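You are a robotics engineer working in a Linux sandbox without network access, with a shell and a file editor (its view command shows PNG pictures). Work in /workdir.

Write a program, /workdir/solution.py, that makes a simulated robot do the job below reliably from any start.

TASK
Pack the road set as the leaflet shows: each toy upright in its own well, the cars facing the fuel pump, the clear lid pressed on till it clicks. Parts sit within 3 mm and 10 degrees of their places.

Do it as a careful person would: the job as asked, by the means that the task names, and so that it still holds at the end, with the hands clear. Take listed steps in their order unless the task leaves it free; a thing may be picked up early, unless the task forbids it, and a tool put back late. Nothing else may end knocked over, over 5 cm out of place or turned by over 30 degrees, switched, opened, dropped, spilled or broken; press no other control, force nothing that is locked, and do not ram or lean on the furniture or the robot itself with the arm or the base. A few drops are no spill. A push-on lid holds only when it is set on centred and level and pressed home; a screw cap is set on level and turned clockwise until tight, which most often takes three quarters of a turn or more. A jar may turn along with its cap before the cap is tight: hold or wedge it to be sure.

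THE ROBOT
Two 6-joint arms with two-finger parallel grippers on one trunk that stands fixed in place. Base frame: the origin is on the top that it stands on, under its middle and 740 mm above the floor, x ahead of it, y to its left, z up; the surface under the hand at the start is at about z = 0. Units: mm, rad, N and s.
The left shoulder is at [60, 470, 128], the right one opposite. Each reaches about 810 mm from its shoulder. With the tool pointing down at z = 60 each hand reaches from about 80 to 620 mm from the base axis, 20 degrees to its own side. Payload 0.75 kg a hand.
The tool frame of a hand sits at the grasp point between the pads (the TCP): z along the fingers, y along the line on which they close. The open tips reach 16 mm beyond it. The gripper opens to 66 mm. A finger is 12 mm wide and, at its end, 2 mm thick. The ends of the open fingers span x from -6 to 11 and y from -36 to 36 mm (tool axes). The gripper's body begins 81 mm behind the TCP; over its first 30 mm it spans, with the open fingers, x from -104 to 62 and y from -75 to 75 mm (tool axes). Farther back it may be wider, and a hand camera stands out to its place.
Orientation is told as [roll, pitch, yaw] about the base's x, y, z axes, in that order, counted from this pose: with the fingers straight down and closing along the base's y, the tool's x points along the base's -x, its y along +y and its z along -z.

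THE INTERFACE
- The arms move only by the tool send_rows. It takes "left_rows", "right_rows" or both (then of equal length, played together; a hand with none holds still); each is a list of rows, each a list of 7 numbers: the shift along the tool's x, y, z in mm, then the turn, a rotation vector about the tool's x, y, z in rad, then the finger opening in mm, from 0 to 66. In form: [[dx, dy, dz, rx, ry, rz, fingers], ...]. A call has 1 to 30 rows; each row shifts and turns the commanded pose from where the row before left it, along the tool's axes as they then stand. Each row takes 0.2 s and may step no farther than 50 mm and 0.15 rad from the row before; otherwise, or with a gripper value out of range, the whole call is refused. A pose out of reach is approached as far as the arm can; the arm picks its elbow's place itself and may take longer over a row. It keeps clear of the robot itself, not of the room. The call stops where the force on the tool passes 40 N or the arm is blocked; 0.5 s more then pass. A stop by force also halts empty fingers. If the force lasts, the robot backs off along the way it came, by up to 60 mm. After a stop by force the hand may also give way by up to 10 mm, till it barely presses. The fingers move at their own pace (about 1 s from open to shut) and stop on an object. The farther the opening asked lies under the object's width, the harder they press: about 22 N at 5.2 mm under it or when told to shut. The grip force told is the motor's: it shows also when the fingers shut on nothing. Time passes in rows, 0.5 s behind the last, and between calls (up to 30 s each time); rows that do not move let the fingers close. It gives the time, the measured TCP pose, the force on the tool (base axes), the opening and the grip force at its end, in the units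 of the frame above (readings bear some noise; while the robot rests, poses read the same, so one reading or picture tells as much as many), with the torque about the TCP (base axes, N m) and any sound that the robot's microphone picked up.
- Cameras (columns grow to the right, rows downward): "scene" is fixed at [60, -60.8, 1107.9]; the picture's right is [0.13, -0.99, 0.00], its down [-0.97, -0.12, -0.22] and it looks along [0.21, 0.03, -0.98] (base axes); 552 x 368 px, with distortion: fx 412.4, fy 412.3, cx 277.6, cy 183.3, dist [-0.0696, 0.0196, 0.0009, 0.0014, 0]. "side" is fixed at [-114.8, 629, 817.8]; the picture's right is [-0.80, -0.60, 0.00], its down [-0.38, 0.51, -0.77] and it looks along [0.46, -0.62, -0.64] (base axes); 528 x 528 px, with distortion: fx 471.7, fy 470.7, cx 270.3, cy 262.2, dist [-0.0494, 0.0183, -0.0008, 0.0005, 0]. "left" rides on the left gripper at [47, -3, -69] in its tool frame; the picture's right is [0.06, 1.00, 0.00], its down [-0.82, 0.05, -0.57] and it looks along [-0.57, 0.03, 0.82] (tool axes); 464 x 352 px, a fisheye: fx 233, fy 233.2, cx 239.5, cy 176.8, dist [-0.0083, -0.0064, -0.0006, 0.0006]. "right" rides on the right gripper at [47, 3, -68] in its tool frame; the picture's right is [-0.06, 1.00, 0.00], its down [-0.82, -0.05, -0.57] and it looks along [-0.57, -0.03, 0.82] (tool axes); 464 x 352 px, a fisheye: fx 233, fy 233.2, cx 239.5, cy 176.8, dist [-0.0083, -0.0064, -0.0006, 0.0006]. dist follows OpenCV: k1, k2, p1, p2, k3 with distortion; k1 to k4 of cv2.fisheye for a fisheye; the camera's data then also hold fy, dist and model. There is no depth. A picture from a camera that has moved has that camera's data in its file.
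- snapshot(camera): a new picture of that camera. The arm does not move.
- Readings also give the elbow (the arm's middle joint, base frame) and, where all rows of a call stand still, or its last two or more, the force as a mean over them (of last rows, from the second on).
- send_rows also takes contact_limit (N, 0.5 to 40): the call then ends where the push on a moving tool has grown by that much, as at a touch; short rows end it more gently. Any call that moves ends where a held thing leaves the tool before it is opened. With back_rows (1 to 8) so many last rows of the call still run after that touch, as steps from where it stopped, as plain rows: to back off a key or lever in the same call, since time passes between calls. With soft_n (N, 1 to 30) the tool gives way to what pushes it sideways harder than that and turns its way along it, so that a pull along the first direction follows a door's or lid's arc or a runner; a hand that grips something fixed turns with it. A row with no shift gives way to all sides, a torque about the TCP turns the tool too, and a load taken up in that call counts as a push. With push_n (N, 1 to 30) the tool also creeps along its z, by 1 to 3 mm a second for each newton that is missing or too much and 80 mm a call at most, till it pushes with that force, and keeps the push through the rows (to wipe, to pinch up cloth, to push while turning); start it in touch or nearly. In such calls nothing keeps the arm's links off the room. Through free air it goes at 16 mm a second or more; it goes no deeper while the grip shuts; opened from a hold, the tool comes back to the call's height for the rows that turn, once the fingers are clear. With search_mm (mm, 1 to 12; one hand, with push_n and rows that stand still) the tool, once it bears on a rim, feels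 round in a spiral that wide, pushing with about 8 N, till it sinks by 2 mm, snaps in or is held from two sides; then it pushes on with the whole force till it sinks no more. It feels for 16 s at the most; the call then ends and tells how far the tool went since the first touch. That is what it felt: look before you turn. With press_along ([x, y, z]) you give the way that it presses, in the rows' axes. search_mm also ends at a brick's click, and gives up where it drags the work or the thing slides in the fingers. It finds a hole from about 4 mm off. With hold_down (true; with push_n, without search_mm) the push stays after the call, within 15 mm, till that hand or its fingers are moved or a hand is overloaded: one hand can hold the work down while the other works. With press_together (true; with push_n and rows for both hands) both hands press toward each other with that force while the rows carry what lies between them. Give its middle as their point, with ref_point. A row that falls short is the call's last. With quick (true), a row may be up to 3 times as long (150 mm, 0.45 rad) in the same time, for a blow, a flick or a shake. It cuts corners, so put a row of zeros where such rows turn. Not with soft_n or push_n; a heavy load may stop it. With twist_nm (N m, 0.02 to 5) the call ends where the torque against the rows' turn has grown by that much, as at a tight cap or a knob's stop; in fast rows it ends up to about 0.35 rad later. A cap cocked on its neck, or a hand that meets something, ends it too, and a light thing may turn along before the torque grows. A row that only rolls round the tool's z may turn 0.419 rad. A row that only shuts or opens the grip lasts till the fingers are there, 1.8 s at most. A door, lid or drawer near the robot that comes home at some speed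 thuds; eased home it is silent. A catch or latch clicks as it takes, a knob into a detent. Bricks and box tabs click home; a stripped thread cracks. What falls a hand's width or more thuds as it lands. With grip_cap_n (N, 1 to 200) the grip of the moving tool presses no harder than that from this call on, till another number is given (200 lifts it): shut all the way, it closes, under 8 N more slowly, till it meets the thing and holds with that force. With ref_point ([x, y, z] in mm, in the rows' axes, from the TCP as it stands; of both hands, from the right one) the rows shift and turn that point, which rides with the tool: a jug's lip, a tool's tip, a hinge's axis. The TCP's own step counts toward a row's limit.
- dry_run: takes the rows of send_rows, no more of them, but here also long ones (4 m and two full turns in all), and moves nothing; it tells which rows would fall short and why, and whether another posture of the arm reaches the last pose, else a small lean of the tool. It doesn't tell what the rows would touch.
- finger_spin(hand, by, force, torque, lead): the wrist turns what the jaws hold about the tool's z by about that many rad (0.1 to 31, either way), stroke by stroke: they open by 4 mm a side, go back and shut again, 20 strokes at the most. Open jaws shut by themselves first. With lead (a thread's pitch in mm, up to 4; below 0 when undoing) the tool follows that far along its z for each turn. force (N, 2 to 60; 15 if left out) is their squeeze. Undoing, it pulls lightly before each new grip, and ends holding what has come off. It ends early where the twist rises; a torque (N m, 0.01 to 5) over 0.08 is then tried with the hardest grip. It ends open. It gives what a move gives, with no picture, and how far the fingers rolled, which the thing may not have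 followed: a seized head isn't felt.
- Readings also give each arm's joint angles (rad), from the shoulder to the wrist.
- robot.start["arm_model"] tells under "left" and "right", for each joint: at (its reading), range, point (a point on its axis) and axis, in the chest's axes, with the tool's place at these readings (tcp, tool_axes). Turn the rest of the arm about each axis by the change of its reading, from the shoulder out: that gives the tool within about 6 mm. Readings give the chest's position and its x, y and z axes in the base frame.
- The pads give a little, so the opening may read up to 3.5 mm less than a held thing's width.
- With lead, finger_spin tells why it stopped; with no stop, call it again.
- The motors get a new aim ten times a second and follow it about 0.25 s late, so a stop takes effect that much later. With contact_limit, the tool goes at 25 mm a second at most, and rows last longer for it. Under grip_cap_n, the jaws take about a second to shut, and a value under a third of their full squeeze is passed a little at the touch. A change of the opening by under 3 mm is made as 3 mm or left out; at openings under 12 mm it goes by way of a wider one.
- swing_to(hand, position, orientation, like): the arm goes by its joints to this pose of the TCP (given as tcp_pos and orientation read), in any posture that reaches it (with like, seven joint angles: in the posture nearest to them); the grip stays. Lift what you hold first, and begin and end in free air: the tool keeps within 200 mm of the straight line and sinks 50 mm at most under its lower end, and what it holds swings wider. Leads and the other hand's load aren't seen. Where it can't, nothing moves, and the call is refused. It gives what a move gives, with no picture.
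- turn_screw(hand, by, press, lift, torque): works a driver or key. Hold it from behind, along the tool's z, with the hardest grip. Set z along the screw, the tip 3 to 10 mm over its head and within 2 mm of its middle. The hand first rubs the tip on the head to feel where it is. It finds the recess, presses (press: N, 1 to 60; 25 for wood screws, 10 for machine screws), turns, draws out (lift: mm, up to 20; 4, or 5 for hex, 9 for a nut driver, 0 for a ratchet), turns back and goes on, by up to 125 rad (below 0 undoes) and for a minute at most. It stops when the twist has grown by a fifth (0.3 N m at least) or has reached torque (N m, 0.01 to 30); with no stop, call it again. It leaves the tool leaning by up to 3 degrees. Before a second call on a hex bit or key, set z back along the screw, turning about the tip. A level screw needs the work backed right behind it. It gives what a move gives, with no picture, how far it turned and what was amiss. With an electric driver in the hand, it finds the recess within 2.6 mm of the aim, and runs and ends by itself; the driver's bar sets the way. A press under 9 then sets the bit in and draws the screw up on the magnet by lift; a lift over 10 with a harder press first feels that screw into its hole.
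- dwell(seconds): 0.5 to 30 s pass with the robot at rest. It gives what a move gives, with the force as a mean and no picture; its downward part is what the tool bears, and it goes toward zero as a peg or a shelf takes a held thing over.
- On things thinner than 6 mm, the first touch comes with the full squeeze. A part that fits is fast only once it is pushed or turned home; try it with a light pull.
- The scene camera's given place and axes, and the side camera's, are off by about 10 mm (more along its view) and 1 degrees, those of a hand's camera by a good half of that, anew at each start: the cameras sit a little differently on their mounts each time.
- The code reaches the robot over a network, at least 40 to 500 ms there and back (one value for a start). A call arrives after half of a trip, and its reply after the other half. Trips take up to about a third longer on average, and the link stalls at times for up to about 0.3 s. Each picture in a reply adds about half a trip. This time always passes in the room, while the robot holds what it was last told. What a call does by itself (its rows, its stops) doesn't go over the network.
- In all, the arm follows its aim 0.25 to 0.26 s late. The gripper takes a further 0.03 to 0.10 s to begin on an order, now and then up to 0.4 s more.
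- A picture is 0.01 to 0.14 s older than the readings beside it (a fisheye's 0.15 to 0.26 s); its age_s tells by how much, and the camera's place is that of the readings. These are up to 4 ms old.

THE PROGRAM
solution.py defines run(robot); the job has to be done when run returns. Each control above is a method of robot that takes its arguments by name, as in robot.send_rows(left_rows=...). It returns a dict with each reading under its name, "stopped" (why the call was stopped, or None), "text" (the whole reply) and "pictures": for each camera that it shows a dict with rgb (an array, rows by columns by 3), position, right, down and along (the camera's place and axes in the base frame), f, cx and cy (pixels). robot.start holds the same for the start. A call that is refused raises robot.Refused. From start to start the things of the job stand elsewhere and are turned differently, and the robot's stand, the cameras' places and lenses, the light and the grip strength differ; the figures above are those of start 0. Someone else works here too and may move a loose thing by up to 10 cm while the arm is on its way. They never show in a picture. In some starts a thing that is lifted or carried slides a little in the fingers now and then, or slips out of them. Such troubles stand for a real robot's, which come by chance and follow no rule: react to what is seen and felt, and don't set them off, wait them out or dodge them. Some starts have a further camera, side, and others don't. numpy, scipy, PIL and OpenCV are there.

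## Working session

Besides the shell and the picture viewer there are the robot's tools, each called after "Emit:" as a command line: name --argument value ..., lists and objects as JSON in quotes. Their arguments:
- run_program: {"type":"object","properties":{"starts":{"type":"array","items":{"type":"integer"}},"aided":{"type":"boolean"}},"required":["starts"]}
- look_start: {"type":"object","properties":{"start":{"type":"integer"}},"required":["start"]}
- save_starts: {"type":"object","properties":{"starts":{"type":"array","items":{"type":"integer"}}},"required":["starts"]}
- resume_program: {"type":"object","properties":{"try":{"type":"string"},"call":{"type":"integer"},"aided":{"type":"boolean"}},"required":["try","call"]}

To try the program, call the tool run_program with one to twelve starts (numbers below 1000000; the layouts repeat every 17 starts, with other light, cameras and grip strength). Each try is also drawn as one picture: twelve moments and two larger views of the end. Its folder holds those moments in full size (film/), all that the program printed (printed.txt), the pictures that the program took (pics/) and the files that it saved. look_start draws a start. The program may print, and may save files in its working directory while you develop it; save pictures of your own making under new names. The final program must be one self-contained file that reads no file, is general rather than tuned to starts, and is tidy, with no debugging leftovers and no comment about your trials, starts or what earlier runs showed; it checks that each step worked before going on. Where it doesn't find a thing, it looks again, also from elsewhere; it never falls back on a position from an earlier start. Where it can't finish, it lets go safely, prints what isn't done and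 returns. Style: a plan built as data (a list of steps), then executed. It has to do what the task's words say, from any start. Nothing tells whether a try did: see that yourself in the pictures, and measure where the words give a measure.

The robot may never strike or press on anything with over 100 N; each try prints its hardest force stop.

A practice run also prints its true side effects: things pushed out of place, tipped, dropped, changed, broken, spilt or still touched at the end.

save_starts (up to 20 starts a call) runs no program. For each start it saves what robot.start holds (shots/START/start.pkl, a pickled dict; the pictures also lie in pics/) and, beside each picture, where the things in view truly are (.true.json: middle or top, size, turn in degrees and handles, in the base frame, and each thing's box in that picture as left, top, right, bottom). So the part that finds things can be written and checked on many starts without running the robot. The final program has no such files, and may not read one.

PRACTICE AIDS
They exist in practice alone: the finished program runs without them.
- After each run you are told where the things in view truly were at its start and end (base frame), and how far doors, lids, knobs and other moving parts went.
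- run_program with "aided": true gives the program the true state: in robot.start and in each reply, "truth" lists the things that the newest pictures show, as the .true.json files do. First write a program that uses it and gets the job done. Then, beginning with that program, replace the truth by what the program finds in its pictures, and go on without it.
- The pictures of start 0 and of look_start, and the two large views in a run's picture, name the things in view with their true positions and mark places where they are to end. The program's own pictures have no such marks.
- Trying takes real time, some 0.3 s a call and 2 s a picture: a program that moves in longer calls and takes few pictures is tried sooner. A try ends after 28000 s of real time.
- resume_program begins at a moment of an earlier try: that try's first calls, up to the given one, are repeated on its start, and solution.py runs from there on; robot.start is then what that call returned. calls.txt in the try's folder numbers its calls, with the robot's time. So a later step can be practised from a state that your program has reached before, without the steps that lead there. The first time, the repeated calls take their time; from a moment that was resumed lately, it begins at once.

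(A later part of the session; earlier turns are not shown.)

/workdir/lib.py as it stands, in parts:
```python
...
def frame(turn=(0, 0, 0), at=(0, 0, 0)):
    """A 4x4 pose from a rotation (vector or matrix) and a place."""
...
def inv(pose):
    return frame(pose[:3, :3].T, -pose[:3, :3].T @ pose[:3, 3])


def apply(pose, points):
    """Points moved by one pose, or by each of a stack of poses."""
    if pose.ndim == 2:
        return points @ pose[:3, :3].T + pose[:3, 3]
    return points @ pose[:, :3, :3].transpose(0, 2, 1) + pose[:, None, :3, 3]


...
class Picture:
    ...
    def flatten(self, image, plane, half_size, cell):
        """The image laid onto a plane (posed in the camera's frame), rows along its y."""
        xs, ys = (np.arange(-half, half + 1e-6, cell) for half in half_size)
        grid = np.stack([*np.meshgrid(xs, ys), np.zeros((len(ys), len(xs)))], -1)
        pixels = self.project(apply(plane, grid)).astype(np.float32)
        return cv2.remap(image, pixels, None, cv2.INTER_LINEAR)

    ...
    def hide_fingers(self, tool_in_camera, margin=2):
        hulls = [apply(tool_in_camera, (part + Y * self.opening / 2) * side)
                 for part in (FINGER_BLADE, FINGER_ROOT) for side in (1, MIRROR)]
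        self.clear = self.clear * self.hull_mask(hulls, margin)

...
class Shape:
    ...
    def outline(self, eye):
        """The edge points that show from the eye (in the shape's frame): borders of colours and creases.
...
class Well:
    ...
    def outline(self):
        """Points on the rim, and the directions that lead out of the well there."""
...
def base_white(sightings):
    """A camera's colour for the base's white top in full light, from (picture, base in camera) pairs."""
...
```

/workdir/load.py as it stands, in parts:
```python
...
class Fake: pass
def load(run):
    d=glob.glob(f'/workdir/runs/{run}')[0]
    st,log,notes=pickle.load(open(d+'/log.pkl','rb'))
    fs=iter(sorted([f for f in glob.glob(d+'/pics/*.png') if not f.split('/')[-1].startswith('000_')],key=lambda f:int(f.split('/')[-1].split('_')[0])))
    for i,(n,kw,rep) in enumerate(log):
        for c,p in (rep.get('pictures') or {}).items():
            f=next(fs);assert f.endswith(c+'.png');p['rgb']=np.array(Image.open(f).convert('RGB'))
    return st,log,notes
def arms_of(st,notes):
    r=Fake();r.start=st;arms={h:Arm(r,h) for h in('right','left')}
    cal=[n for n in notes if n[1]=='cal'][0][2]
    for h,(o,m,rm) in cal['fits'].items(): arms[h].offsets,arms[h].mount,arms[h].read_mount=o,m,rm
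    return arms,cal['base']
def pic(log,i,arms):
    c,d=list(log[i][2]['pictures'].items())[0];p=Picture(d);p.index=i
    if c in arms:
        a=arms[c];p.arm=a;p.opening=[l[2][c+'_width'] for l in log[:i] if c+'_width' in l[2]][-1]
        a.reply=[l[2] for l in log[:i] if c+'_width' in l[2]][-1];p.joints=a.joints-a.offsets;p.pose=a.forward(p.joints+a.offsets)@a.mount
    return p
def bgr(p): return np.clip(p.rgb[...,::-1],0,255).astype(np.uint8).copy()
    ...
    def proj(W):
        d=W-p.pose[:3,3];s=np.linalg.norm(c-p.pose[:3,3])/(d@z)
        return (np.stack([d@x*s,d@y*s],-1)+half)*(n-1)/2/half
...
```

```bash
cd /workdir && cat src/40_arm.py src/45_calibration.py src/50_world.py
```

```text
# ---------------------------------------------------------------- the arms

OPEN = 66.0
WRIST_TO_TOOL = np.array([[0.0, 0, 1], [0, 1, 0], [-1, 0, 0]])
JOINT_LOW = np.array([-2.9, -1.6, 0.55, -2.9, 0.2, -2.93])
JOINT_HIGH = np.array([2.9, 1.15, 3.0, 2.9, 2.13, 2.93])
# A joint rests SAG per N m of weight beyond its aim, and trails it by its friction.
SAG = np.array([0, 2.5, 2.1, 5.0, 3.0, 0]) * 1e-3
FRICTION = np.array([5.3, 3.3, 2.7, 2.0, 2.0, 4.3]) * 1e-3
FRICTION_PER_LOAD = np.array([0, 1.25, 1.2, 3.0, 3.0, 0]) * 1e-3
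LINK_MASSES = np.array([0.79, 0.32, 0.41, 0.12, 0.85])


class Arm:
    """Kinematics, calibration and friction-compensated motion of one arm.

    Joint angles and poses are the true ones: what is read, plus the calibrated offsets."""

    def __init__(self, robot, name):
        self.robot, self.name = robot, name
        start = robot.start
        model = start["arm_model"][name]
        points = np.array(model["point"])
        self.side = 1 if points[0, 1] > 0 else -1
        self.shoulder = points[1] + start["chest position"]
        self.upper, self.fore = np.linalg.norm(points[[3, 5]] - points[[1, 3]], axis=1)
        self.hand = np.linalg.norm(model["tcp"] - points[5])
        self.crank = np.arctan2((points[3] - points[1]) @ unit((points[5] - points[1]) * [1, 1, 0]),
                                points[3, 2] - points[1, 2]) - model["at"][1]
        self.offsets = np.zeros(6)
        self.reply = start
        self.opening = OPEN
        self.aim = self.goal = self.joints
        self.trail = np.zeros(6)
        self.bias = np.zeros(6)
        first = start["pictures"].get(name) or robot.snapshot(camera=name)["pictures"][name]
        self.mount = self.read_mount = inv(self.pose) @ Picture(first).read

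    # Kinematics.

    def links(self, q):
        """Elbow, wrist, tool pose and joint axes for joint angles (one set or a stack)."""
        q = np.asarray(q, float)
        waist = axis_turns(2, q[..., 0])
        elbow = self.shoulder + (waist @ axis_turns(1, q[..., 1] + self.crank))[..., 2] * self.upper
        fore = waist @ axis_turns(1, q[..., 1] + q[..., 2] - np.pi / 2)
        wrist = elbow + fore[..., 0] * self.fore
        bent = fore @ axis_turns(0, q[..., 3]) @ axis_turns(1, q[..., 4])
        tool = frames(bent @ axis_turns(0, q[..., 5]) @ WRIST_TO_TOOL, wrist + bent[..., 0] * self.hand)
        return elbow, wrist, tool, [waist[..., 2], waist[..., 1], waist[..., 1], fore[..., 0], bent[..., 1], bent[..., 0]]

    def forward(self, q):
        return self.links(q)[2]

    def inverse(self, pose):
        """Joint angles for a tool pose (one or a stack), with the elbow up."""
        wrist = pose[..., :3, 3] - pose[..., :3, 2] * self.hand - self.shoulder
        out = np.hypot(wrist[..., 0], wrist[..., 1])
        far = np.hypot(out, wrist[..., 2])
        a, b = self.upper, self.fore
        waist = np.arctan2(wrist[..., 1], wrist[..., 0])
        at_shoulder = np.arccos(np.clip((a * a + far * far - b * b) / (2 * a * far), -1, 1))
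        shoulder = np.arctan2(out, wrist[..., 2]) - at_shoulder - self.crank
        elbow = np.arccos(np.clip((far * far - a * a - b * b) / (2 * a * b), -1, 1)) + self.crank
        fore = axis_turns(2, waist) @ axis_turns(1, shoulder + elbow - np.pi / 2)
        rest = np.swapaxes(fore, -1, -2) @ pose[..., :3, :3] @ WRIST_TO_TOOL.T
        return np.stack([waist, shoulder, elbow, np.arctan2(rest[..., 1, 0], -rest[..., 2, 0]),
                         np.arccos(np.clip(rest[..., 0, 0], -1, 1)), np.arctan2(rest[..., 0, 1], rest[..., 0, 2])], -1)

    def room(self, q):
        """How far the joints stay from their limits (rad); below 0 they are out of range."""
        read = q - self.offsets
        return np.minimum(read - JOINT_LOW, JOINT_HIGH - read).min(-1)

    def reaches(self, pose, margin=0.0):
        return self.room(self.inverse(pose)) > margin

    def slack(self, q):
        """Each joint's sag under the arm's weight, and its friction (rad)."""
        elbow, wrist, tool, axes = self.links(q)
        pivots = [self.shoulder, self.shoulder, elbow, wrist, wrist, wrist]
        centres = np.array([self.shoulder + 0.7 * (elbow - self.shoulder), elbow + 0.35 * (wrist - elbow),
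                            elbow + 0.84 * (wrist - elbow), wrist + 45 * tool[:3, 2], wrist + 95 * tool[:3, 2]])
        torque = np.zeros(6)
        for j in range(1, 6):
            lever = LINK_MASSES[j - 1:] @ (centres[j - 1:] - pivots[j])
            torque[j] = -9.81e-3 * (axes[j][0] * lever[1] - axes[j][1] * lever[0])
        return SAG * torque, FRICTION + FRICTION_PER_LOAD * abs(torque)

    # Readings.

    @property
    def joints(self):
        turn = Rotation.from_euler("xyz", self.reply[f"{self.name}_orientation"]).as_matrix()
        return self.inverse(frame(turn, self.reply[f"{self.name}_tcp_pos"]) @ TOOL_DOWN) + self.offsets

    @property
    def pose(self):
        return self.forward(self.joints)

    @property
    def width(self):
        return self.reply[f"{self.name}_width"]

    def look(self):
        picture = Picture(self.robot.snapshot(camera=self.name)["pictures"][self.name])
        picture.arm, picture.opening = self, self.width
        picture.joints, picture.pose = self.joints - self.offsets, self.pose @ self.mount
        return picture

    # Motion.

    def anchor(self):
        """Give the motors a known aim, right where the arm is."""
        self.goal, self.trail, self.bias = self.joints, np.zeros(6), np.zeros(6)
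        self.aim = self.goal - self.offsets - self.slack(self.goal)[0]
        pose = self.forward(self.aim)
        angles = Rotation.from_matrix((pose @ TOOL_DOWN)[:3, :3]).as_euler("xyz")
        self.reply = self.robot.swing_to(hand=self.name, position=pose[:3, 3].tolist(), orientation=angles.tolist())

    def row_to(self, q):
        """The row that takes the joints to q, aiming ahead by their friction."""
        sag, friction = self.slack(q)
        self.trail = np.clip(self.trail + (q - self.goal) / 0.0015, -1, 1)
        aim = q - self.offsets - sag + self.trail * friction + self.bias
        row = difference(self.forward(self.aim), self.forward(aim)).tolist() + [float(self.opening)]
        self.goal, self.aim = q, aim
        return row

    def send(self, rows, **options):
        for first in range(0, len(rows), 30):
            self.reply = self.robot.send_rows(**{f"{self.name}_rows": rows[first:first + 30]}, **options)
            if self.reply["stopped"]:
                return self.reply["stopped"]
        return None

    def run(self, path, speed=34.0, rest=0):
        """Move through joint positions at speed mm a row, then stand for some rows."""
        rows = []
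        for q in path:
            start = self.goal
            poses = self.forward(np.linspace(start, q, 9))
            length = np.linalg.norm(np.diff(poses[:, :3, 3], axis=0), axis=1).sum()
            turn = np.linalg.norm(rotvec(poses[:-1].transpose(0, 2, 1) @ poses[1:]), axis=1).sum()
            count = int(np.ceil(max(length / speed, turn / min(0.115, speed / 120), 1e-6)))
            if count > 2:
                self.bias = self.bias * 0.5
            rows += [self.row_to(start + (q - start) * (i + 1) / count) for i in range(count)]
        return self.send(rows + [[0.0] * 6 + [float(self.opening)]] * rest)

    def line(self, poses, step=12.0):
        """Joint positions along straight lines from the present goal through the poses."""
        path, start = [], self.forward(self.goal)
        for pose in poses:
            change = difference(start, pose)
            count = int(np.ceil(max(np.linalg.norm(change[:3]) / step, np.linalg.norm(change[3:]) / 0.1, 1e-6)))
            path += [self.inverse(between(start, pose, (i + 1) / count)) for i in range(count)]
            start = pose
        return path

    def move(self, *poses, speed=20.0, rest=0):
        """Move along straight lines through tool poses."""
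        path = self.line(poses, speed * 0.98)
        if self.room(np.array(path)).min() < -0.05 or abs(np.diff([self.goal] + path, axis=0)).max() > 0.9:
            raise Trouble("a move is out of the arm's reach")
        return self.run(path, speed, rest)

    def settle(self, pose, tolerance=0.7, tries=4):
        """Creep to a pose in free air until the readings agree with it."""
        target = self.inverse(pose)
        for _ in range(tries):
            now = self.joints
            miss = difference(self.forward(now), pose)
            if max(np.hypot(*miss[:2]), abs(miss[2]) / 1.7, np.linalg.norm(miss[3:]) * 60) < tolerance:
                break
            self.bias += np.clip(self.goal - now, -0.01, 0.01) * 0.7
            self.goal = now
            self.send([self.row_to(target), [0.0] * 6 + [float(self.opening)]])

    def grip(self, opening, **options):
        self.opening = float(np.clip(opening, 0, OPEN))
        self.send([[0.0] * 6 + [self.opening]] * 2, **options)


# ---------------------------------------------------------------- calibration on the base

OFFSET_SPREAD = np.array([0.03, 0.01, 0.015, 0.05, 0.05, 0.05])
MOUNT_SPREAD = np.array([6, 6, 6, 0.009, 0.009, 0.009])


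def solve_calibration(sightings, fingers, spells):
    """Fit joint offsets, camera mounts and the base's place to sightings of the base.

    A sighting is (picture, base in the camera's frame); fingers maps each arm to its tool's pose
    in the camera's frame; spells tells for each sighting which resting place of the base it shows.
    Gives {arm: (offsets, mount)}, the base's last pose and each sighting's misfit (mm)."""
    arms = list(fingers)
    tips = np.array([TIP_NEAR + Y * OPEN / 2, TIP_NEAR - Y * OPEN / 2])
    guesses = [level_base(picture.pose @ seen) for picture, seen in sightings]
    places = [guesses[spells.index(spell)] for spell in range(max(spells) + 1)]

    def unpack(v):
        fits = {arm: (v[12 * i:12 * i + 6] * OFFSET_SPREAD, arm.read_mount @ twist(v[12 * i + 6:12 * i + 12] * MOUNT_SPREAD))
                for i, arm in enumerate(arms)}
        moves = v[12 * len(arms):].reshape(-1, 3)
        return fits, [place @ frame(Z * turn / 100, [x, y, 0]) for place, (x, y, turn) in zip(places, moves)]

    def misfits(v):
        fits, bases = unpack(v)
        rows = []
        for (picture, seen), spell in zip(sightings, spells):
            offsets, mount = fits[picture.arm]
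            miss = difference(bases[spell] @ inv(seen), picture.arm.forward(picture.joints + offsets) @ mount)
            rows.append(miss * [1, 1, 1, 300, 300, 400])
        return np.array(rows), fits

    def residuals(v):
        rows, fits = misfits(v)
        rows = rows.ravel() / 0.5
        at_tips = [(apply(fits[arm][1] @ fingers[arm], tips) - tips).ravel() / 0.25 for arm in arms]
        return np.concatenate([rows / (1 + rows ** 2 / 16) ** 0.25, *at_tips, v[:12 * len(arms)]])

    best = least_squares(residuals, np.zeros(12 * len(arms) + 3 * len(places)), method="lm").x
    rows, fits = misfits(best)
    return fits, unpack(best)[1][spells[-1]], np.sqrt((rows ** 2).mean(1))


def calibrate_arms(sightings, fingers):
    """Calibrate the arms, allowing for the base having been moved once meanwhile."""
    count = len(sightings)
    best = solve_calibration(sightings, fingers, [0] * count)
    if best[2].max() > 1.5:
        for split in range(1, count):
            trial = solve_calibration(sightings, fingers, [0] * split + [1] * (count - split))
            if trial[2].mean() < best[2].mean():
                best = trial
    return best


# Where the right hand looks at the base from: offset from its middle, yaw, reach-out and lean (degrees).
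CALIBRATION_VIEWS = [((-54, -150, 170), -60, -20, 10), ((-84, 0, 200), 20, 35, -20), ((6, -140, 175), 110, 35, -20),
                     ((-94, -160, 170), 150, -20, -20), ((-34, -130, 175), 130, 30, 20), ((-14, -50, 170), -160, -15, 20)]


def calibration_pose(arm, base, view):
    (x, y, z), yaw, reach_out, lean = view
    flip = -arm.side
    at = [min(base[0, 3], 365) + x, np.clip(base[1, 3] * flip, -60, 30) * flip + y * flip, z]
    return tool_pose(at, yaw * flip * DEG, reach_out * DEG, lean * flip * DEG)


def parked(arm):
    return arm.inverse(tool_pose([260, arm.side * 500, 270], 0))


# ---------------------------------------------------------------- free space and paths

def solid(*parts):
    return Shape([("grey", part) for part in parts], spacing=4)


FINGER_SKIN = solid(FINGER_BLADE, FINGER_ROOT).skin(6.5)
BODY_SKIN = solid(box(60, 152, -113, -79), box(28, 26, -88, -58, 50), box(74, 92, -235, -111),
                  prism([(-108, -100), (-72, -88), (-25, -98), (-25, -152), (-102, -152)], 56)).skin(15)
LINK_RADIUS = 42.0
MAST = solid(lathe((58, 0), (58, 90), sides=10), lathe((31, 0), (31, 700), sides=8))
ARM_FOOT = solid(lathe((108, 0), (108, 45), (70, 100), (70, 190), sides=10))
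BASE_BLOCK = solid(box(290, 180, MAT_TOP - BASE_TOP, 0), *(box(290, 7, -9, 5.4, y=y) for y in (-86.5, 86.5)),
                   *(box(7, 180, -9, 5.4, x=x) for x in (-141.5, 141.5)))
FAR = 30.0


def hand_points(opening):
    finger = FINGER_SKIN + Y * opening / 2
    return np.vstack([finger, finger * MIRROR, BODY_SKIN])


class World:
    """What is known to stand on the table."""

    def __init__(self, arms):
        self.fixtures = [Thing("mast", MAST, np.eye(4))]
        self.fixtures += [Thing("arm foot", ARM_FOOT, shift(arm.shoulder * [1, 1, 0])) for arm in arms]
        self.toys = []
        self.base = self.lid = self.mat = None

    def things(self, without=()):
        return [thing for thing in self.fixtures + self.toys + [self.base, self.lid] if thing and thing not in without]

    def beyond_mat(self, points):
        """How far points lie outside the mat's outline (negative on it)."""
        if self.mat is None:
            return np.full(points.shape[:-1], -FAR)
        return (points[..., :2] @ self.mat[:, :2].T + self.mat[:, 2]).max(-1)

    def distances(self, points, without=(), far=FAR):
        """Each point's distance from the table and the things on it, up to far."""
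        flat = points.reshape(-1, 3)
        free = np.minimum(flat[:, 2], far)
        low = np.flatnonzero(flat[:, 2] < far + MAT_TOP)
        free[low] = np.minimum(free[low], np.maximum(flat[low, 2] - MAT_TOP, self.beyond_mat(flat[low])))
        columns = np.ascontiguousarray(flat.T)
        for thing in self.things(without):
            corners = apply(thing.pose, thing.shape.corners)
            near = np.flatnonzero(abs(columns[1] - thing.centre[1]) < abs(corners[:, 1] - thing.centre[1]).max() + far)
            for axis in (0, 2):
                values = columns[axis, near]
                near = near[(values > corners[:, axis].min() - far) & (values < corners[:, axis].max() + far)]
            if len(near):
                free[near] = np.minimum(free[near], thing.shape.distances(apply(inv(thing.pose), flat[near])).min(1))
        return free.reshape(points.shape[:-1])

    def clearance(self, arm, q, points, without=(), far=FAR):
        """For a stack of joint positions, the least room that the forearm and the tool's points have."""
        elbow, wrist, tool, _ = arm.links(q)
        forearm = wrist[:, None] + (elbow - wrist)[:, None] * np.linspace(0, 1, 7)[:, None]
        return np.minimum(self.distances(apply(tool, points), without, far).min(1),
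                          self.distances(forearm, without, far + LINK_RADIUS).min(1) - LINK_RADIUS)

    def route(self, arm, goal, points, without=()):
        """Joint positions that lead from where the arm is to the goal with room to spare."""
        def tight(path):
            steps = np.vstack([np.linspace(a, b, 2 + int((abs(b - a) * [30, 30, 25, 14, 14, 9]).max()))
                               for a, b in zip(path, path[1:])])
            return self.clearance(arm, steps, points, without).min() < needed

        start = arm.goal
        needed = min(14, self.clearance(arm, np.array([start, goal]), points, without).min() - 2)
        detours = [[]]
        for rise in (25, 55, 100):
            detours.append([arm.inverse(shift(Z * rise) @ arm.forward(q)) for q in (start, goal)])
        detours += [[(start + goal) / 2 + [0, -lift, 0, 0, 0, 0]] for lift in (0.1, 0.25)]
        random = np.random.default_rng(0)
        for spread in np.linspace(0.15, 0.7, 150):
            detours.append([start + (goal - start) * part + random.normal(0, spread, 6) * [0.6, 0.5, 0.5, 0.3, 0.5, 1]
                            - [0, 0.1, 0, 0, 0, 0] for part in ((0.5,) if spread < 0.4 else (0.2, 0.8))])
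        for detour in detours:
            if all(arm.room(q) > 0 for q in detour) and not tight([start, *detour, goal]):
                return [*detour, goal]
        raise Trouble(f"no free path for the {arm.name} arm")
```

```bash
cd /workdir && cat dev.py load.py e5.py build.sh tab.py
```

```text
# ------------------------------------------------ development harness
import pickle, time, traceback


class Logged:
    def __init__(self, robot):
        self.robot, self.start, self.Refused, self.log = robot, robot.start, robot.Refused, []
        self.notes = []

    def __getattr__(self, name):
        f = getattr(self.robot, name)

        def call(**kw):
            rep = f(**kw)
            slim = dict(rep)
            if rep.get("pictures"):
                slim["pictures"] = {c: {k: v for k, v in p.items() if k != "rgb"} for c, p in rep["pictures"].items()}
            self.log.append((name, kw, slim))
            return rep
        return call

    def note(self, tag, **data):
        self.notes.append((len(self.log), tag, data))

    def save(self):
        pickle.dump((self.start, self.log, self.notes), open("log.pkl", "wb"))


def dev_calibrate(robot):
    arms = {h: Arm(robot, h) for h in ("right", "left")}
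    for a in arms.values():
        a.anchor()
        T = a.pose
        if T[2, 3] < 230:
            up = shift(0, 0, 240 - T[2, 3]) @ T
            if a.reaches(up): a.move(up, speed=30)
        a.run([parked(a)])
    p = Picture(robot.snapshot(camera="scene")["pictures"]["scene"])
    f = search_base(p, inv(p.pose) @ frame(at=[340, 20, BASE_TOP]), 150, np.arange(0, 360, 5) * DEG)
    B = level_base(p.pose @ f[0])
    S, F = [], {}
    for a in arms.values():
        P = []
        for v in CALIBRATION_VIEWS:
            a.run([a.inverse(calibration_pose(a, B, v))], rest=1)
            P.append(a.look())
        a.run([parked(a)])
        F[a], q = find_fingers(P, inv(a.mount))
        for p in P:
            p.hide_fingers(F[a])
            f = search_base(p, inv(p.pose) @ B, 100, np.arange(-16, 17, 4) * DEG, (-15, 15))
            if f[2] > .6: S.append((p, f[0]))
            else: print("miss", a.name, f[1:])
    fits, B, m = solve_calibration(S, F, [0] * len(S))
    print("cal", B[:2, 3].round(1), m.max().round(1))
    for a, (o, mt) in fits.items():
        a.goal = a.goal + o - a.offsets
        a.offsets, a.mount = o, mt
    robot.note("cal", fits={a.name: (f[0], f[1], a.read_mount) for a, f in fits.items()}, base=B)
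    return arms, B


def run(robot):
    np.set_printoptions(suppress=True, linewidth=200, precision=2)
    robot = Logged(robot)
    try:
        experiment(robot)
    except Exception:
        print(traceback.format_exc()[-900:])
    finally:
        robot.save()
from lib import *
import pickle,glob
from PIL import Image
np.set_printoptions(suppress=True,linewidth=170,precision=2)
class Fake: pass
def load(run):
    d=glob.glob(f'/workdir/runs/{run}')[0]
    st,log,notes=pickle.load(open(d+'/log.pkl','rb'))
    fs=iter(sorted([f for f in glob.glob(d+'/pics/*.png') if not f.split('/')[-1].startswith('000_')],key=lambda f:int(f.split('/')[-1].split('_')[0])))
    for i,(n,kw,rep) in enumerate(log):
        for c,p in (rep.get('pictures') or {}).items():
            f=next(fs);assert f.endswith(c+'.png');p['rgb']=np.array(Image.open(f).convert('RGB'))
    return st,log,notes
def arms_of(st,notes):
    r=Fake();r.start=st;arms={h:Arm(r,h) for h in('right','left')}
    cal=[n for n in notes if n[1]=='cal'][0][2]
    for h,(o,m,rm) in cal['fits'].items(): arms[h].offsets,arms[h].mount,arms[h].read_mount=o,m,rm
    return arms,cal['base']
def pic(log,i,arms):
    c,d=list(log[i][2]['pictures'].items())[0];p=Picture(d);p.index=i
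    if c in arms:
        a=arms[c];p.arm=a;p.opening=[l[2][c+'_width'] for l in log[:i] if c+'_width' in l[2]][-1]
        a.reply=[l[2] for l in log[:i] if c+'_width' in l[2]][-1];p.joints=a.joints-a.offsets;p.pose=a.forward(p.joints+a.offsets)@a.mount
    return p
def bgr(p): return np.clip(p.rgb[...,::-1],0,255).astype(np.uint8).copy()
def closeup(p,c,half=45,n=240,up=Z):
    "virtual pinhole view centred on world point c"
    z=unit(c-p.pose[:3,3]);x=unit(np.cross(z,up));y=np.cross(z,x)
    g=np.linspace(-half,half,n);P=c+g[None,:,None]*x+g[:,None,None]*y
    im=cv2.remap(bgr(p),p.pixels(P).astype(np.float32),None,cv2.INTER_CUBIC)
    def proj(W):
        d=W-p.pose[:3,3];s=np.linalg.norm(c-p.pose[:3,3])/(d@z)
        return (np.stack([d@x*s,d@y*s],-1)+half)*(n-1)/2/half
    return im,proj


SURVEY = {"right": [((120, -170, 200), 0, -10), ((370, -60, 180), 0, 15), ((370, -300, 180), 0, 15), ((220, -300, 190), 60, -10), ((330, -460, 150), 75, 20), ((380, -440, 170), 105, 0),
          ((380, -220, 190), 165, -10), ((180, -230, 190), -150, 20), ((430, -340, 160), 180, -10)],
          "left": [((370, 280, 200), -135, 0), ((130, 180, 160), -90, 20), ((160, -10, 200), 15, -10), ((370, 150, 190), 0, 10), ((280, 300, 190), 0, 0)]}


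def experiment(robot):
    arms, B = dev_calibrate(robot)
    W = World(arms.values())
    W.fixtures += [Thing("back", solid(box(300, 1200, 0, 300, 670)), np.eye(4)), Thing("low", solid(box(600, 1200, 0, 115, 300)), np.eye(4))]
    robot.note("truth", truth=robot.snapshot(camera="scene").get("truth"))
    for h, views in SURVEY.items():
        a = arms[h]
        for at, yaw, ro in views:
            a.run(W.route(a, a.inverse(tool_pose(at, yaw * DEG, ro * DEG)), hand_points(66)), rest=1)
            a.look(); robot.note("survey")
        a.run(W.route(a, parked(a), hand_points(66)))
    robot.note("truth", truth=robot.snapshot(camera="scene").get("truth"))
#!/bin/bash
# usage: build.sh out.py [extra files]; concatenates src/*.py
out=$1; shift; cat /workdir/src/[0-9]*.py "$@" > $out
import json,pickle,sys
for i in map(int,sys.argv[1:]):
    s=pickle.load(open(f'shots/{i}/start.pkl','rb'))
    th={}
    t=json.load(open(f'shots/{i}/pics/000_scene.true.json'))['things']
    print('==',i,'L',s['left_tcp_pos'],s['left_orientation'],'R',s['right_tcp_pos'],s['right_orientation'],list(s['pictures']), len(t))
    print('  '+'; '.join(f"{x['name'].replace('little ','').replace('traffic ','').replace('road ','').replace('toy ','')} {int(x['centre'][0])},{int(x['centre'][1])},{int(x['centre'][2])} y{int(x['yaw'])}"+(f" TILT{x['tilt']} {x['size']}" if x['tilt'] else '') for x in t))
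```

View /workdir/start0/pics/000_side.png

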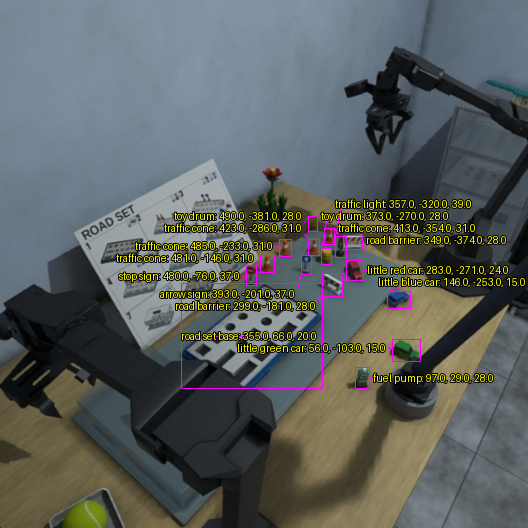

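```bash
cd /workdir && cat mont.py; ./build.sh lib.py; cat > c1.py <<'E'
from load import *
import sys
st,log,notes=load(sys.argv[1]);arms,B=arms_of(st,notes)
idx=[n[0]-1 for n in notes if n[1]=='survey']
ims=[bgr(pic(log,i,arms)) for i in idx]
for k,im in enumerate(ims): cv2.putText(im,str(k),(5,25),0,0.8,(0,0,255),2)
ims+= [ims[0]*0]*(16-len(ims))
cv2.imwrite('v/a.png',np.vstack([np.hstack(ims[i:i+4]) for i in range(0,16,4)]))
for t in [n for n in notes if n[1]=='truth'][0][2]['truth']: print(t)
E
python3 c1.py 007_start20
```

```text
import sys,cv2,numpy as np
def mont(files,out,cols=2,scale=1.0,crop=None,labels=None):
    ims=[]
    for i,f in enumerate(files):
        im=cv2.imread(f) if isinstance(f,str) else f
        if crop: im=im[crop[1]:crop[3],crop[0]:crop[2]]
        im=cv2.resize(im,None,fx=scale,fy=scale,interpolation=cv2.INTER_CUBIC)
        if labels: cv2.putText(im,str(labels[i]),(4,16),0,0.55,(0,255,255),1)
        ims.append(im)
    h=max(i.shape[0] for i in ims);w=max(i.shape[1] for i in ims)
    rows=(len(ims)+cols-1)//cols
    o=np.zeros((rows*h,cols*w,3),np.uint8)
    for k,im in enumerate(ims):
        o[k//cols*h:k//cols*h+im.shape[0],k%cols*w:k%cols*w+im.shape[1]]=im
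    cv2.imwrite(out,o)
{'name': 'road set base', 'centre': [354.0, 20.0, 20.0], 'size': [290.0, 180.0, 22.0], 'yaw': -90.0, 'tilt': 0, 'foot_top_z': [9.0, 31.0]}
{'name': 'traffic cone', 'centre': [473.0, -164.0, 31.0], 'size': [26.0, 26.0, 44.0], 'yaw': -140.0, 'tilt': 0, 'foot_top_z': [9.0, 53.0]}
{'name': 'traffic cone', 'centre': [454.0, -248.0, 31.0], 'size': [26.0, 26.0, 44.0], 'yaw': -93.0, 'tilt': 0, 'foot_top_z': [9.0, 53.0]}
{'name': 'traffic cone', 'centre': [420.0, -425.0, 31.0], 'size': [26.0, 26.0, 44.0], 'yaw': 152.0, 'tilt': 0, 'foot_top_z': [9.0, 53.0]}
{'name': 'traffic cone', 'centre': [387.0, -358.0, 31.0], 'size': [26.0, 26.0, 44.0], 'yaw': 16.0, 'tilt': 0, 'foot_top_z': [9.0, 53.0]}
{'name': 'stop sign', 'centre': [394.0, -166.0, 37.0], 'size': [25.0, 23.0, 55.0], 'yaw': -57.0, 'tilt': 0, 'foot_top_z': [9.0, 65.0]}
{'name': 'arrow sign', 'centre': [413.0, -286.0, 37.0], 'size': [25.0, 23.0, 55.0], 'yaw': -12.0, 'tilt': 0, 'foot_top_z': [9.0, 65.0]}
{'name': 'road barrier', 'centre': [459.0, -209.0, 28.0], 'size': [52.0, 18.0, 38.0], 'yaw': -179.0, 'tilt': 0, 'foot_top_z': [9.0, 47.0]}
{'name': 'toy drum', 'centre': [532.0, -248.0, 13.0], 'size': [26.0, 26.0, 38.0], 'yaw': -90.0, 'tilt': 90, 'foot_top_z': [-3.0, 28.0]}
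{'name': 'road barrier', 'centre': [304.0, -295.0, 28.0], 'size': [52.0, 18.0, 38.0], 'yaw': -84.0, 'tilt': 0, 'foot_top_z': [9.0, 47.0]}
{'name': 'toy drum', 'centre': [494.0, -454.0, 13.0], 'size': [26.0, 26.0, 38.0], 'yaw': 0.0, 'tilt': 90, 'foot_top_z': [-5.0, 31.0]}
{'name': 'traffic light', 'centre': [496.0, -325.0, 39.0], 'size': [21.0, 21.0, 59.0], 'yaw': 129.0, 'tilt': 0, 'foot_top_z': [9.0, 68.0]}
{'name': 'little red car', 'centre': [209.0, -113.0, 24.0], 'size': [58.0, 26.0, 29.0], 'yaw': -37.0, 'tilt': 0, 'foot_top_z': [9.0, 38.0]}
{'name': 'little blue car', 'centre': [122.0, -44.0, 15.0], 'size': [58.0, 26.0, 29.0], 'yaw': -154.0, 'tilt': 0, 'foot_top_z': [0.0, 29.0]}
{'name': 'little green car', 'centre': [205.0, -34.0, 24.0], 'size': [58.0, 26.0, 29.0], 'yaw': 159.0, 'tilt': 0, 'foot_top_z': [9.0, 38.0]}
{'name': 'fuel pump', 'centre': [127.0, -186.0, 11.0], 'size': [24.0, 18.0, 55.0], 'yaw': 13.0, 'tilt': 93, 'foot_top_z': [-2.0, 24.0]}
```

View /workdir/v/a.png

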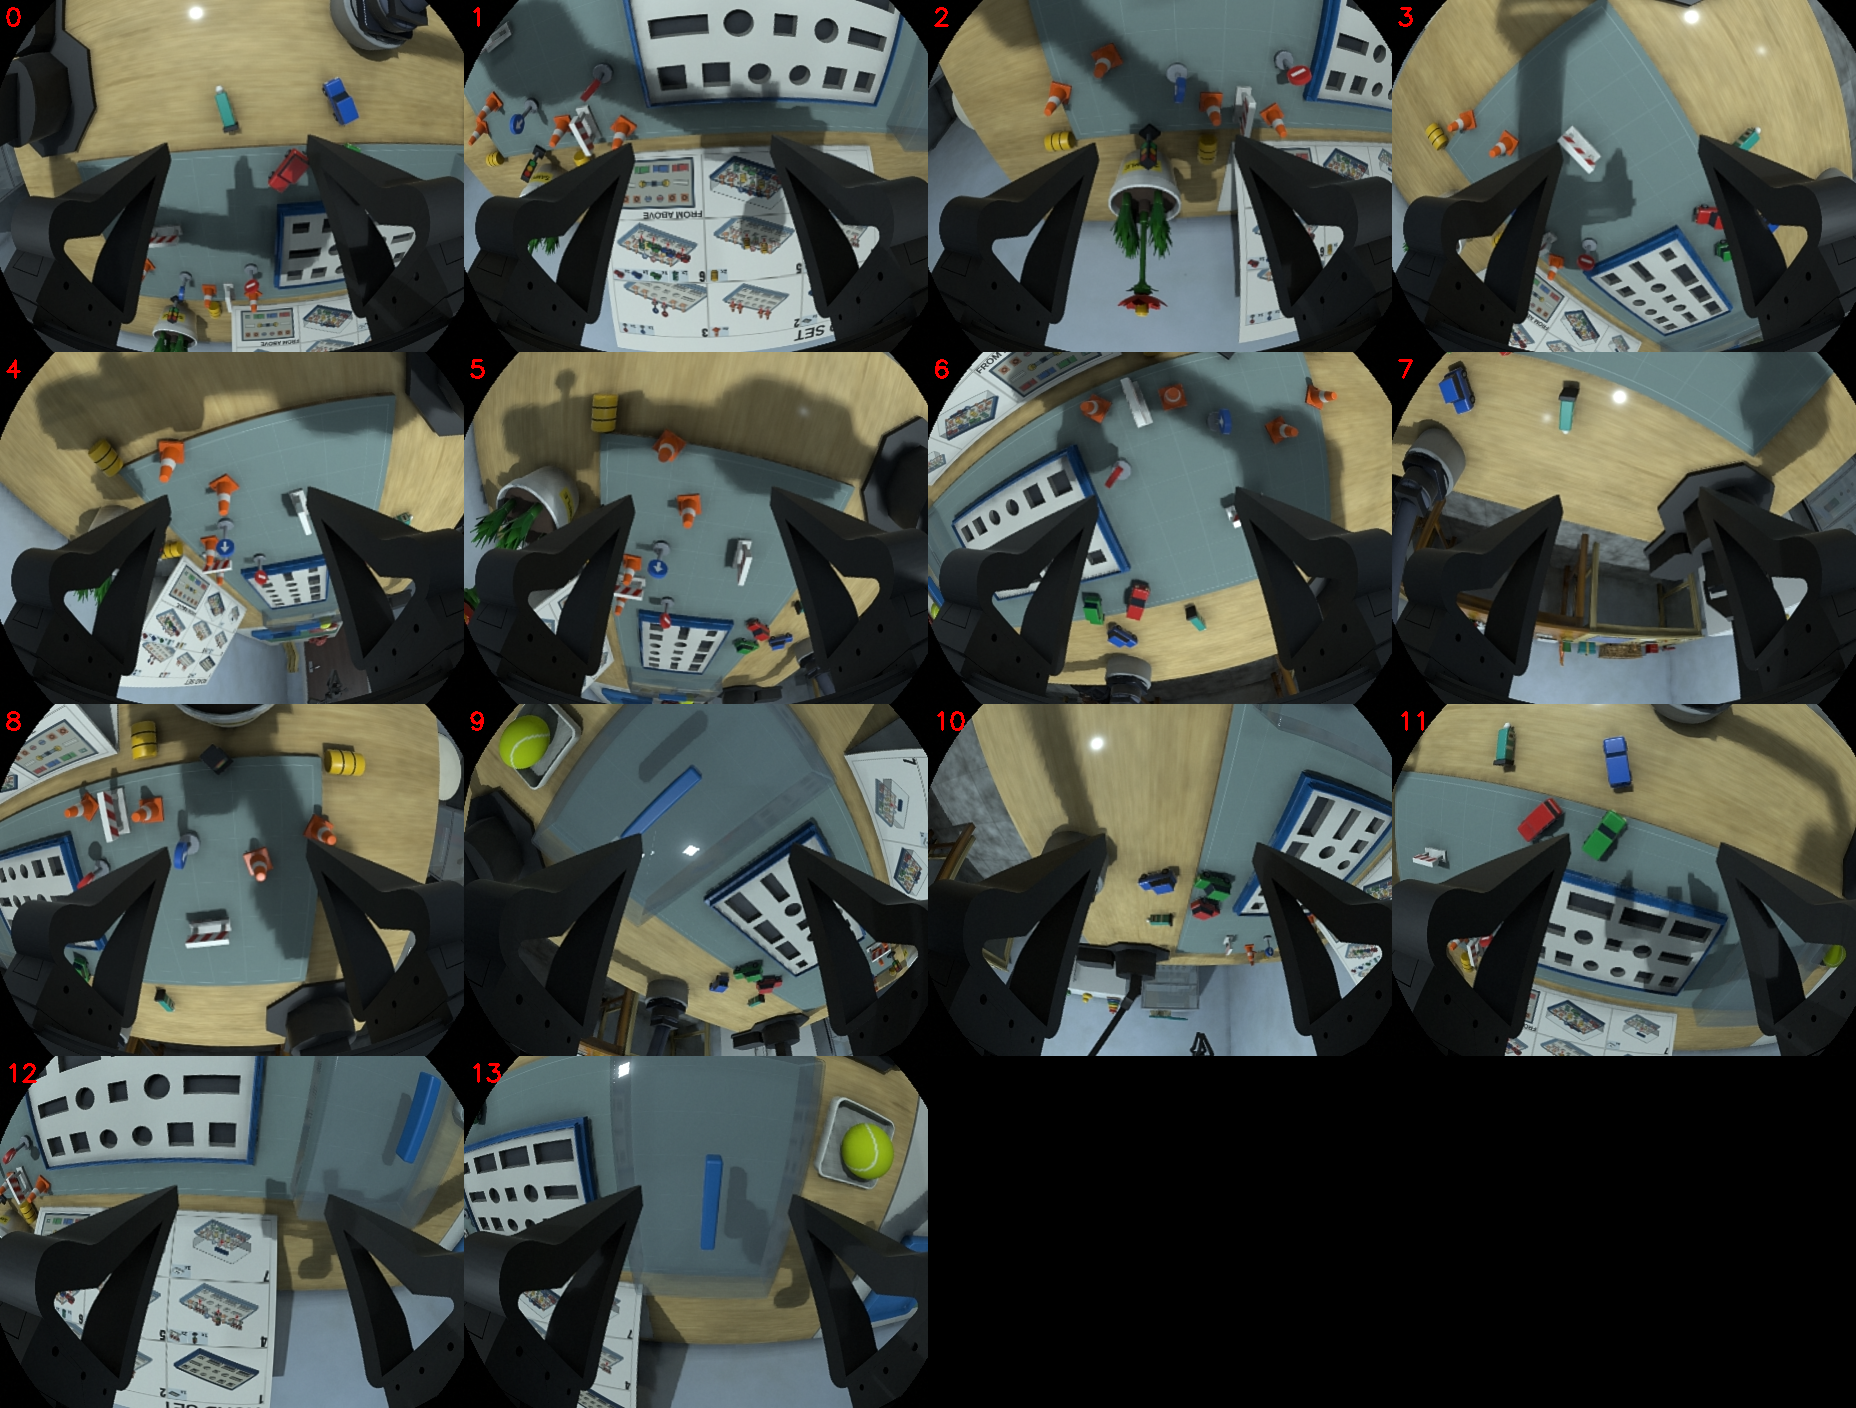

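```bash
cd /workdir && cat > c2.py <<'E'
from load import *
import sys
ims=[]
for s in (18,20,21,23,25,26,31,32):
    st,log,notes=load(f'007_start{s}');arms,B=arms_of(st,notes)
    idx=[n[0]-1 for n in notes if n[1]=='survey']
    for k in (2,5): 
        im=bgr(pic(log,idx[k],arms));cv2.putText(im,str(s),(5,25),0,0.8,(0,0,255),2);ims.append(im)
cv2.imwrite('v/a.png',np.vstack([np.hstack(ims[i:i+4]) for i in range(0,16,4)]))
E
python3 c2.py
```

```text
(no output)
```

View /workdir/v/a.png

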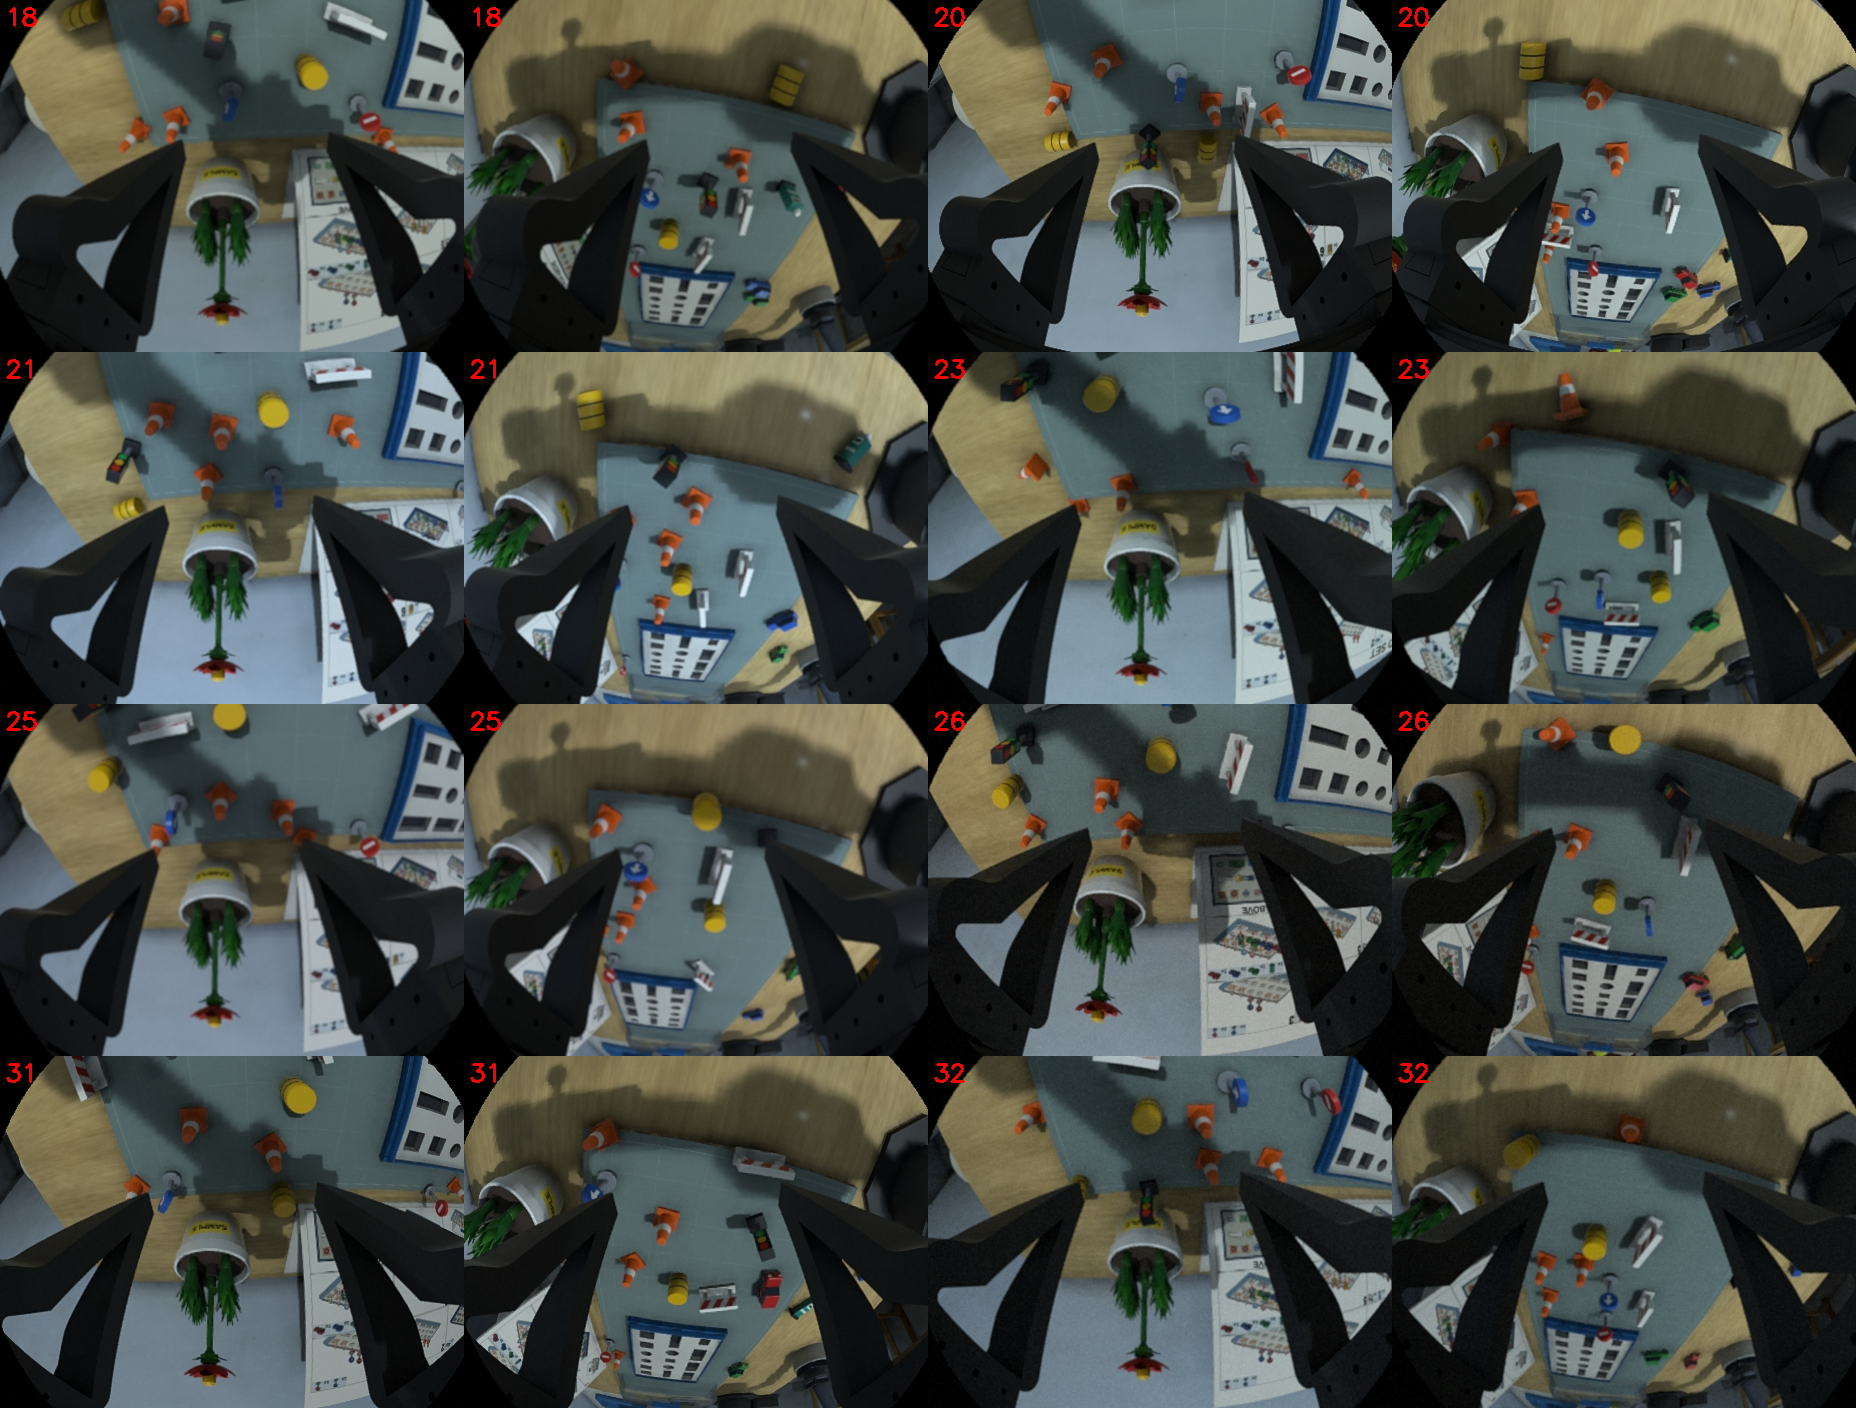

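```bash
cd /workdir && cat > sv.py <<'E'
from load import *
import os
NAMES={'traffic cone':'cone','road barrier':'barrier','toy drum':'drum','little red car':'red car','little blue car':'blue car','little green car':'green car'}
def survey_of(s,run='007'):
    st,log,notes=load(f'{run}_start{s}');arms,B=arms_of(st,notes)
    idx=[n[0]-1 for n in notes if n[1]=='survey']
    allp=[pic(log,i,arms) for i,l in enumerate(log) if l[0]=='snapshot' and l[1]['camera'] in arms]
    for a in arms.values():
        P=[p for p in allp if p.arm is a]
        for p in P: p.hide_fingers(inv(a.mount))
        w=base_white([(p,inv(p.pose)@B) for p in P[:6]])
        for p in P: p.white=w
    truths=[n[2]['truth'] for n in notes if n[1]=='truth']
    for T in truths:
        for t in T: t['name']=NAMES.get(t['name'],t['name'])
    return arms,B,[p for p in allp if p.index in idx],[p for p in allp if p.index not in idx],truths,st
def ortho(p,plane,half,cell,layers=None):
    im=np.dstack([p.rgb/p.white*200,p.clear]).astype(np.float32)
    return p.flatten(im,inv(p.pose)@plane,half,cell)
def draw(im,proj,sh,pose,eye,col=(0,255,255)):
    pts=sh.outline(apply(inv(pose),eye))[0]
    for u,v in proj(apply(pose,pts)): cv2.circle(im,(int(round(u*4)),int(round(v*4))),2,col,-1,cv2.LINE_AA,2)
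E
cat > c3.py <<'E'
from sv import *
arms,B,S,C,T,st=survey_of(20)
plane=frame(at=[300,0,5]);half=(350,600)
F=np.array([ortho(p,plane,half,1.0) for p in S+C])
im=np.where(F[...,3:]>.99,F[...,:3],np.nan)
import warnings;warnings.simplefilter('ignore')
m=np.nan_to_num(np.nanmedian(im,0))
m=np.clip(m[...,::-1],0,255).astype(np.uint8).transpose(1,0,2)[::-1,::-1].copy()
for x in range(0,650,100): cv2.putText(m,str(x),(0,650-x),0,.4,(0,0,255));m[650-x,::10]=255
for y in range(-500,600,100): cv2.putText(m,str(y),(600-y,690),0,.4,(0,0,255));m[::10,600-y]=255
cv2.imwrite('v/a.png',m)
E
python3 c3.py
```

```text
(no output)
```

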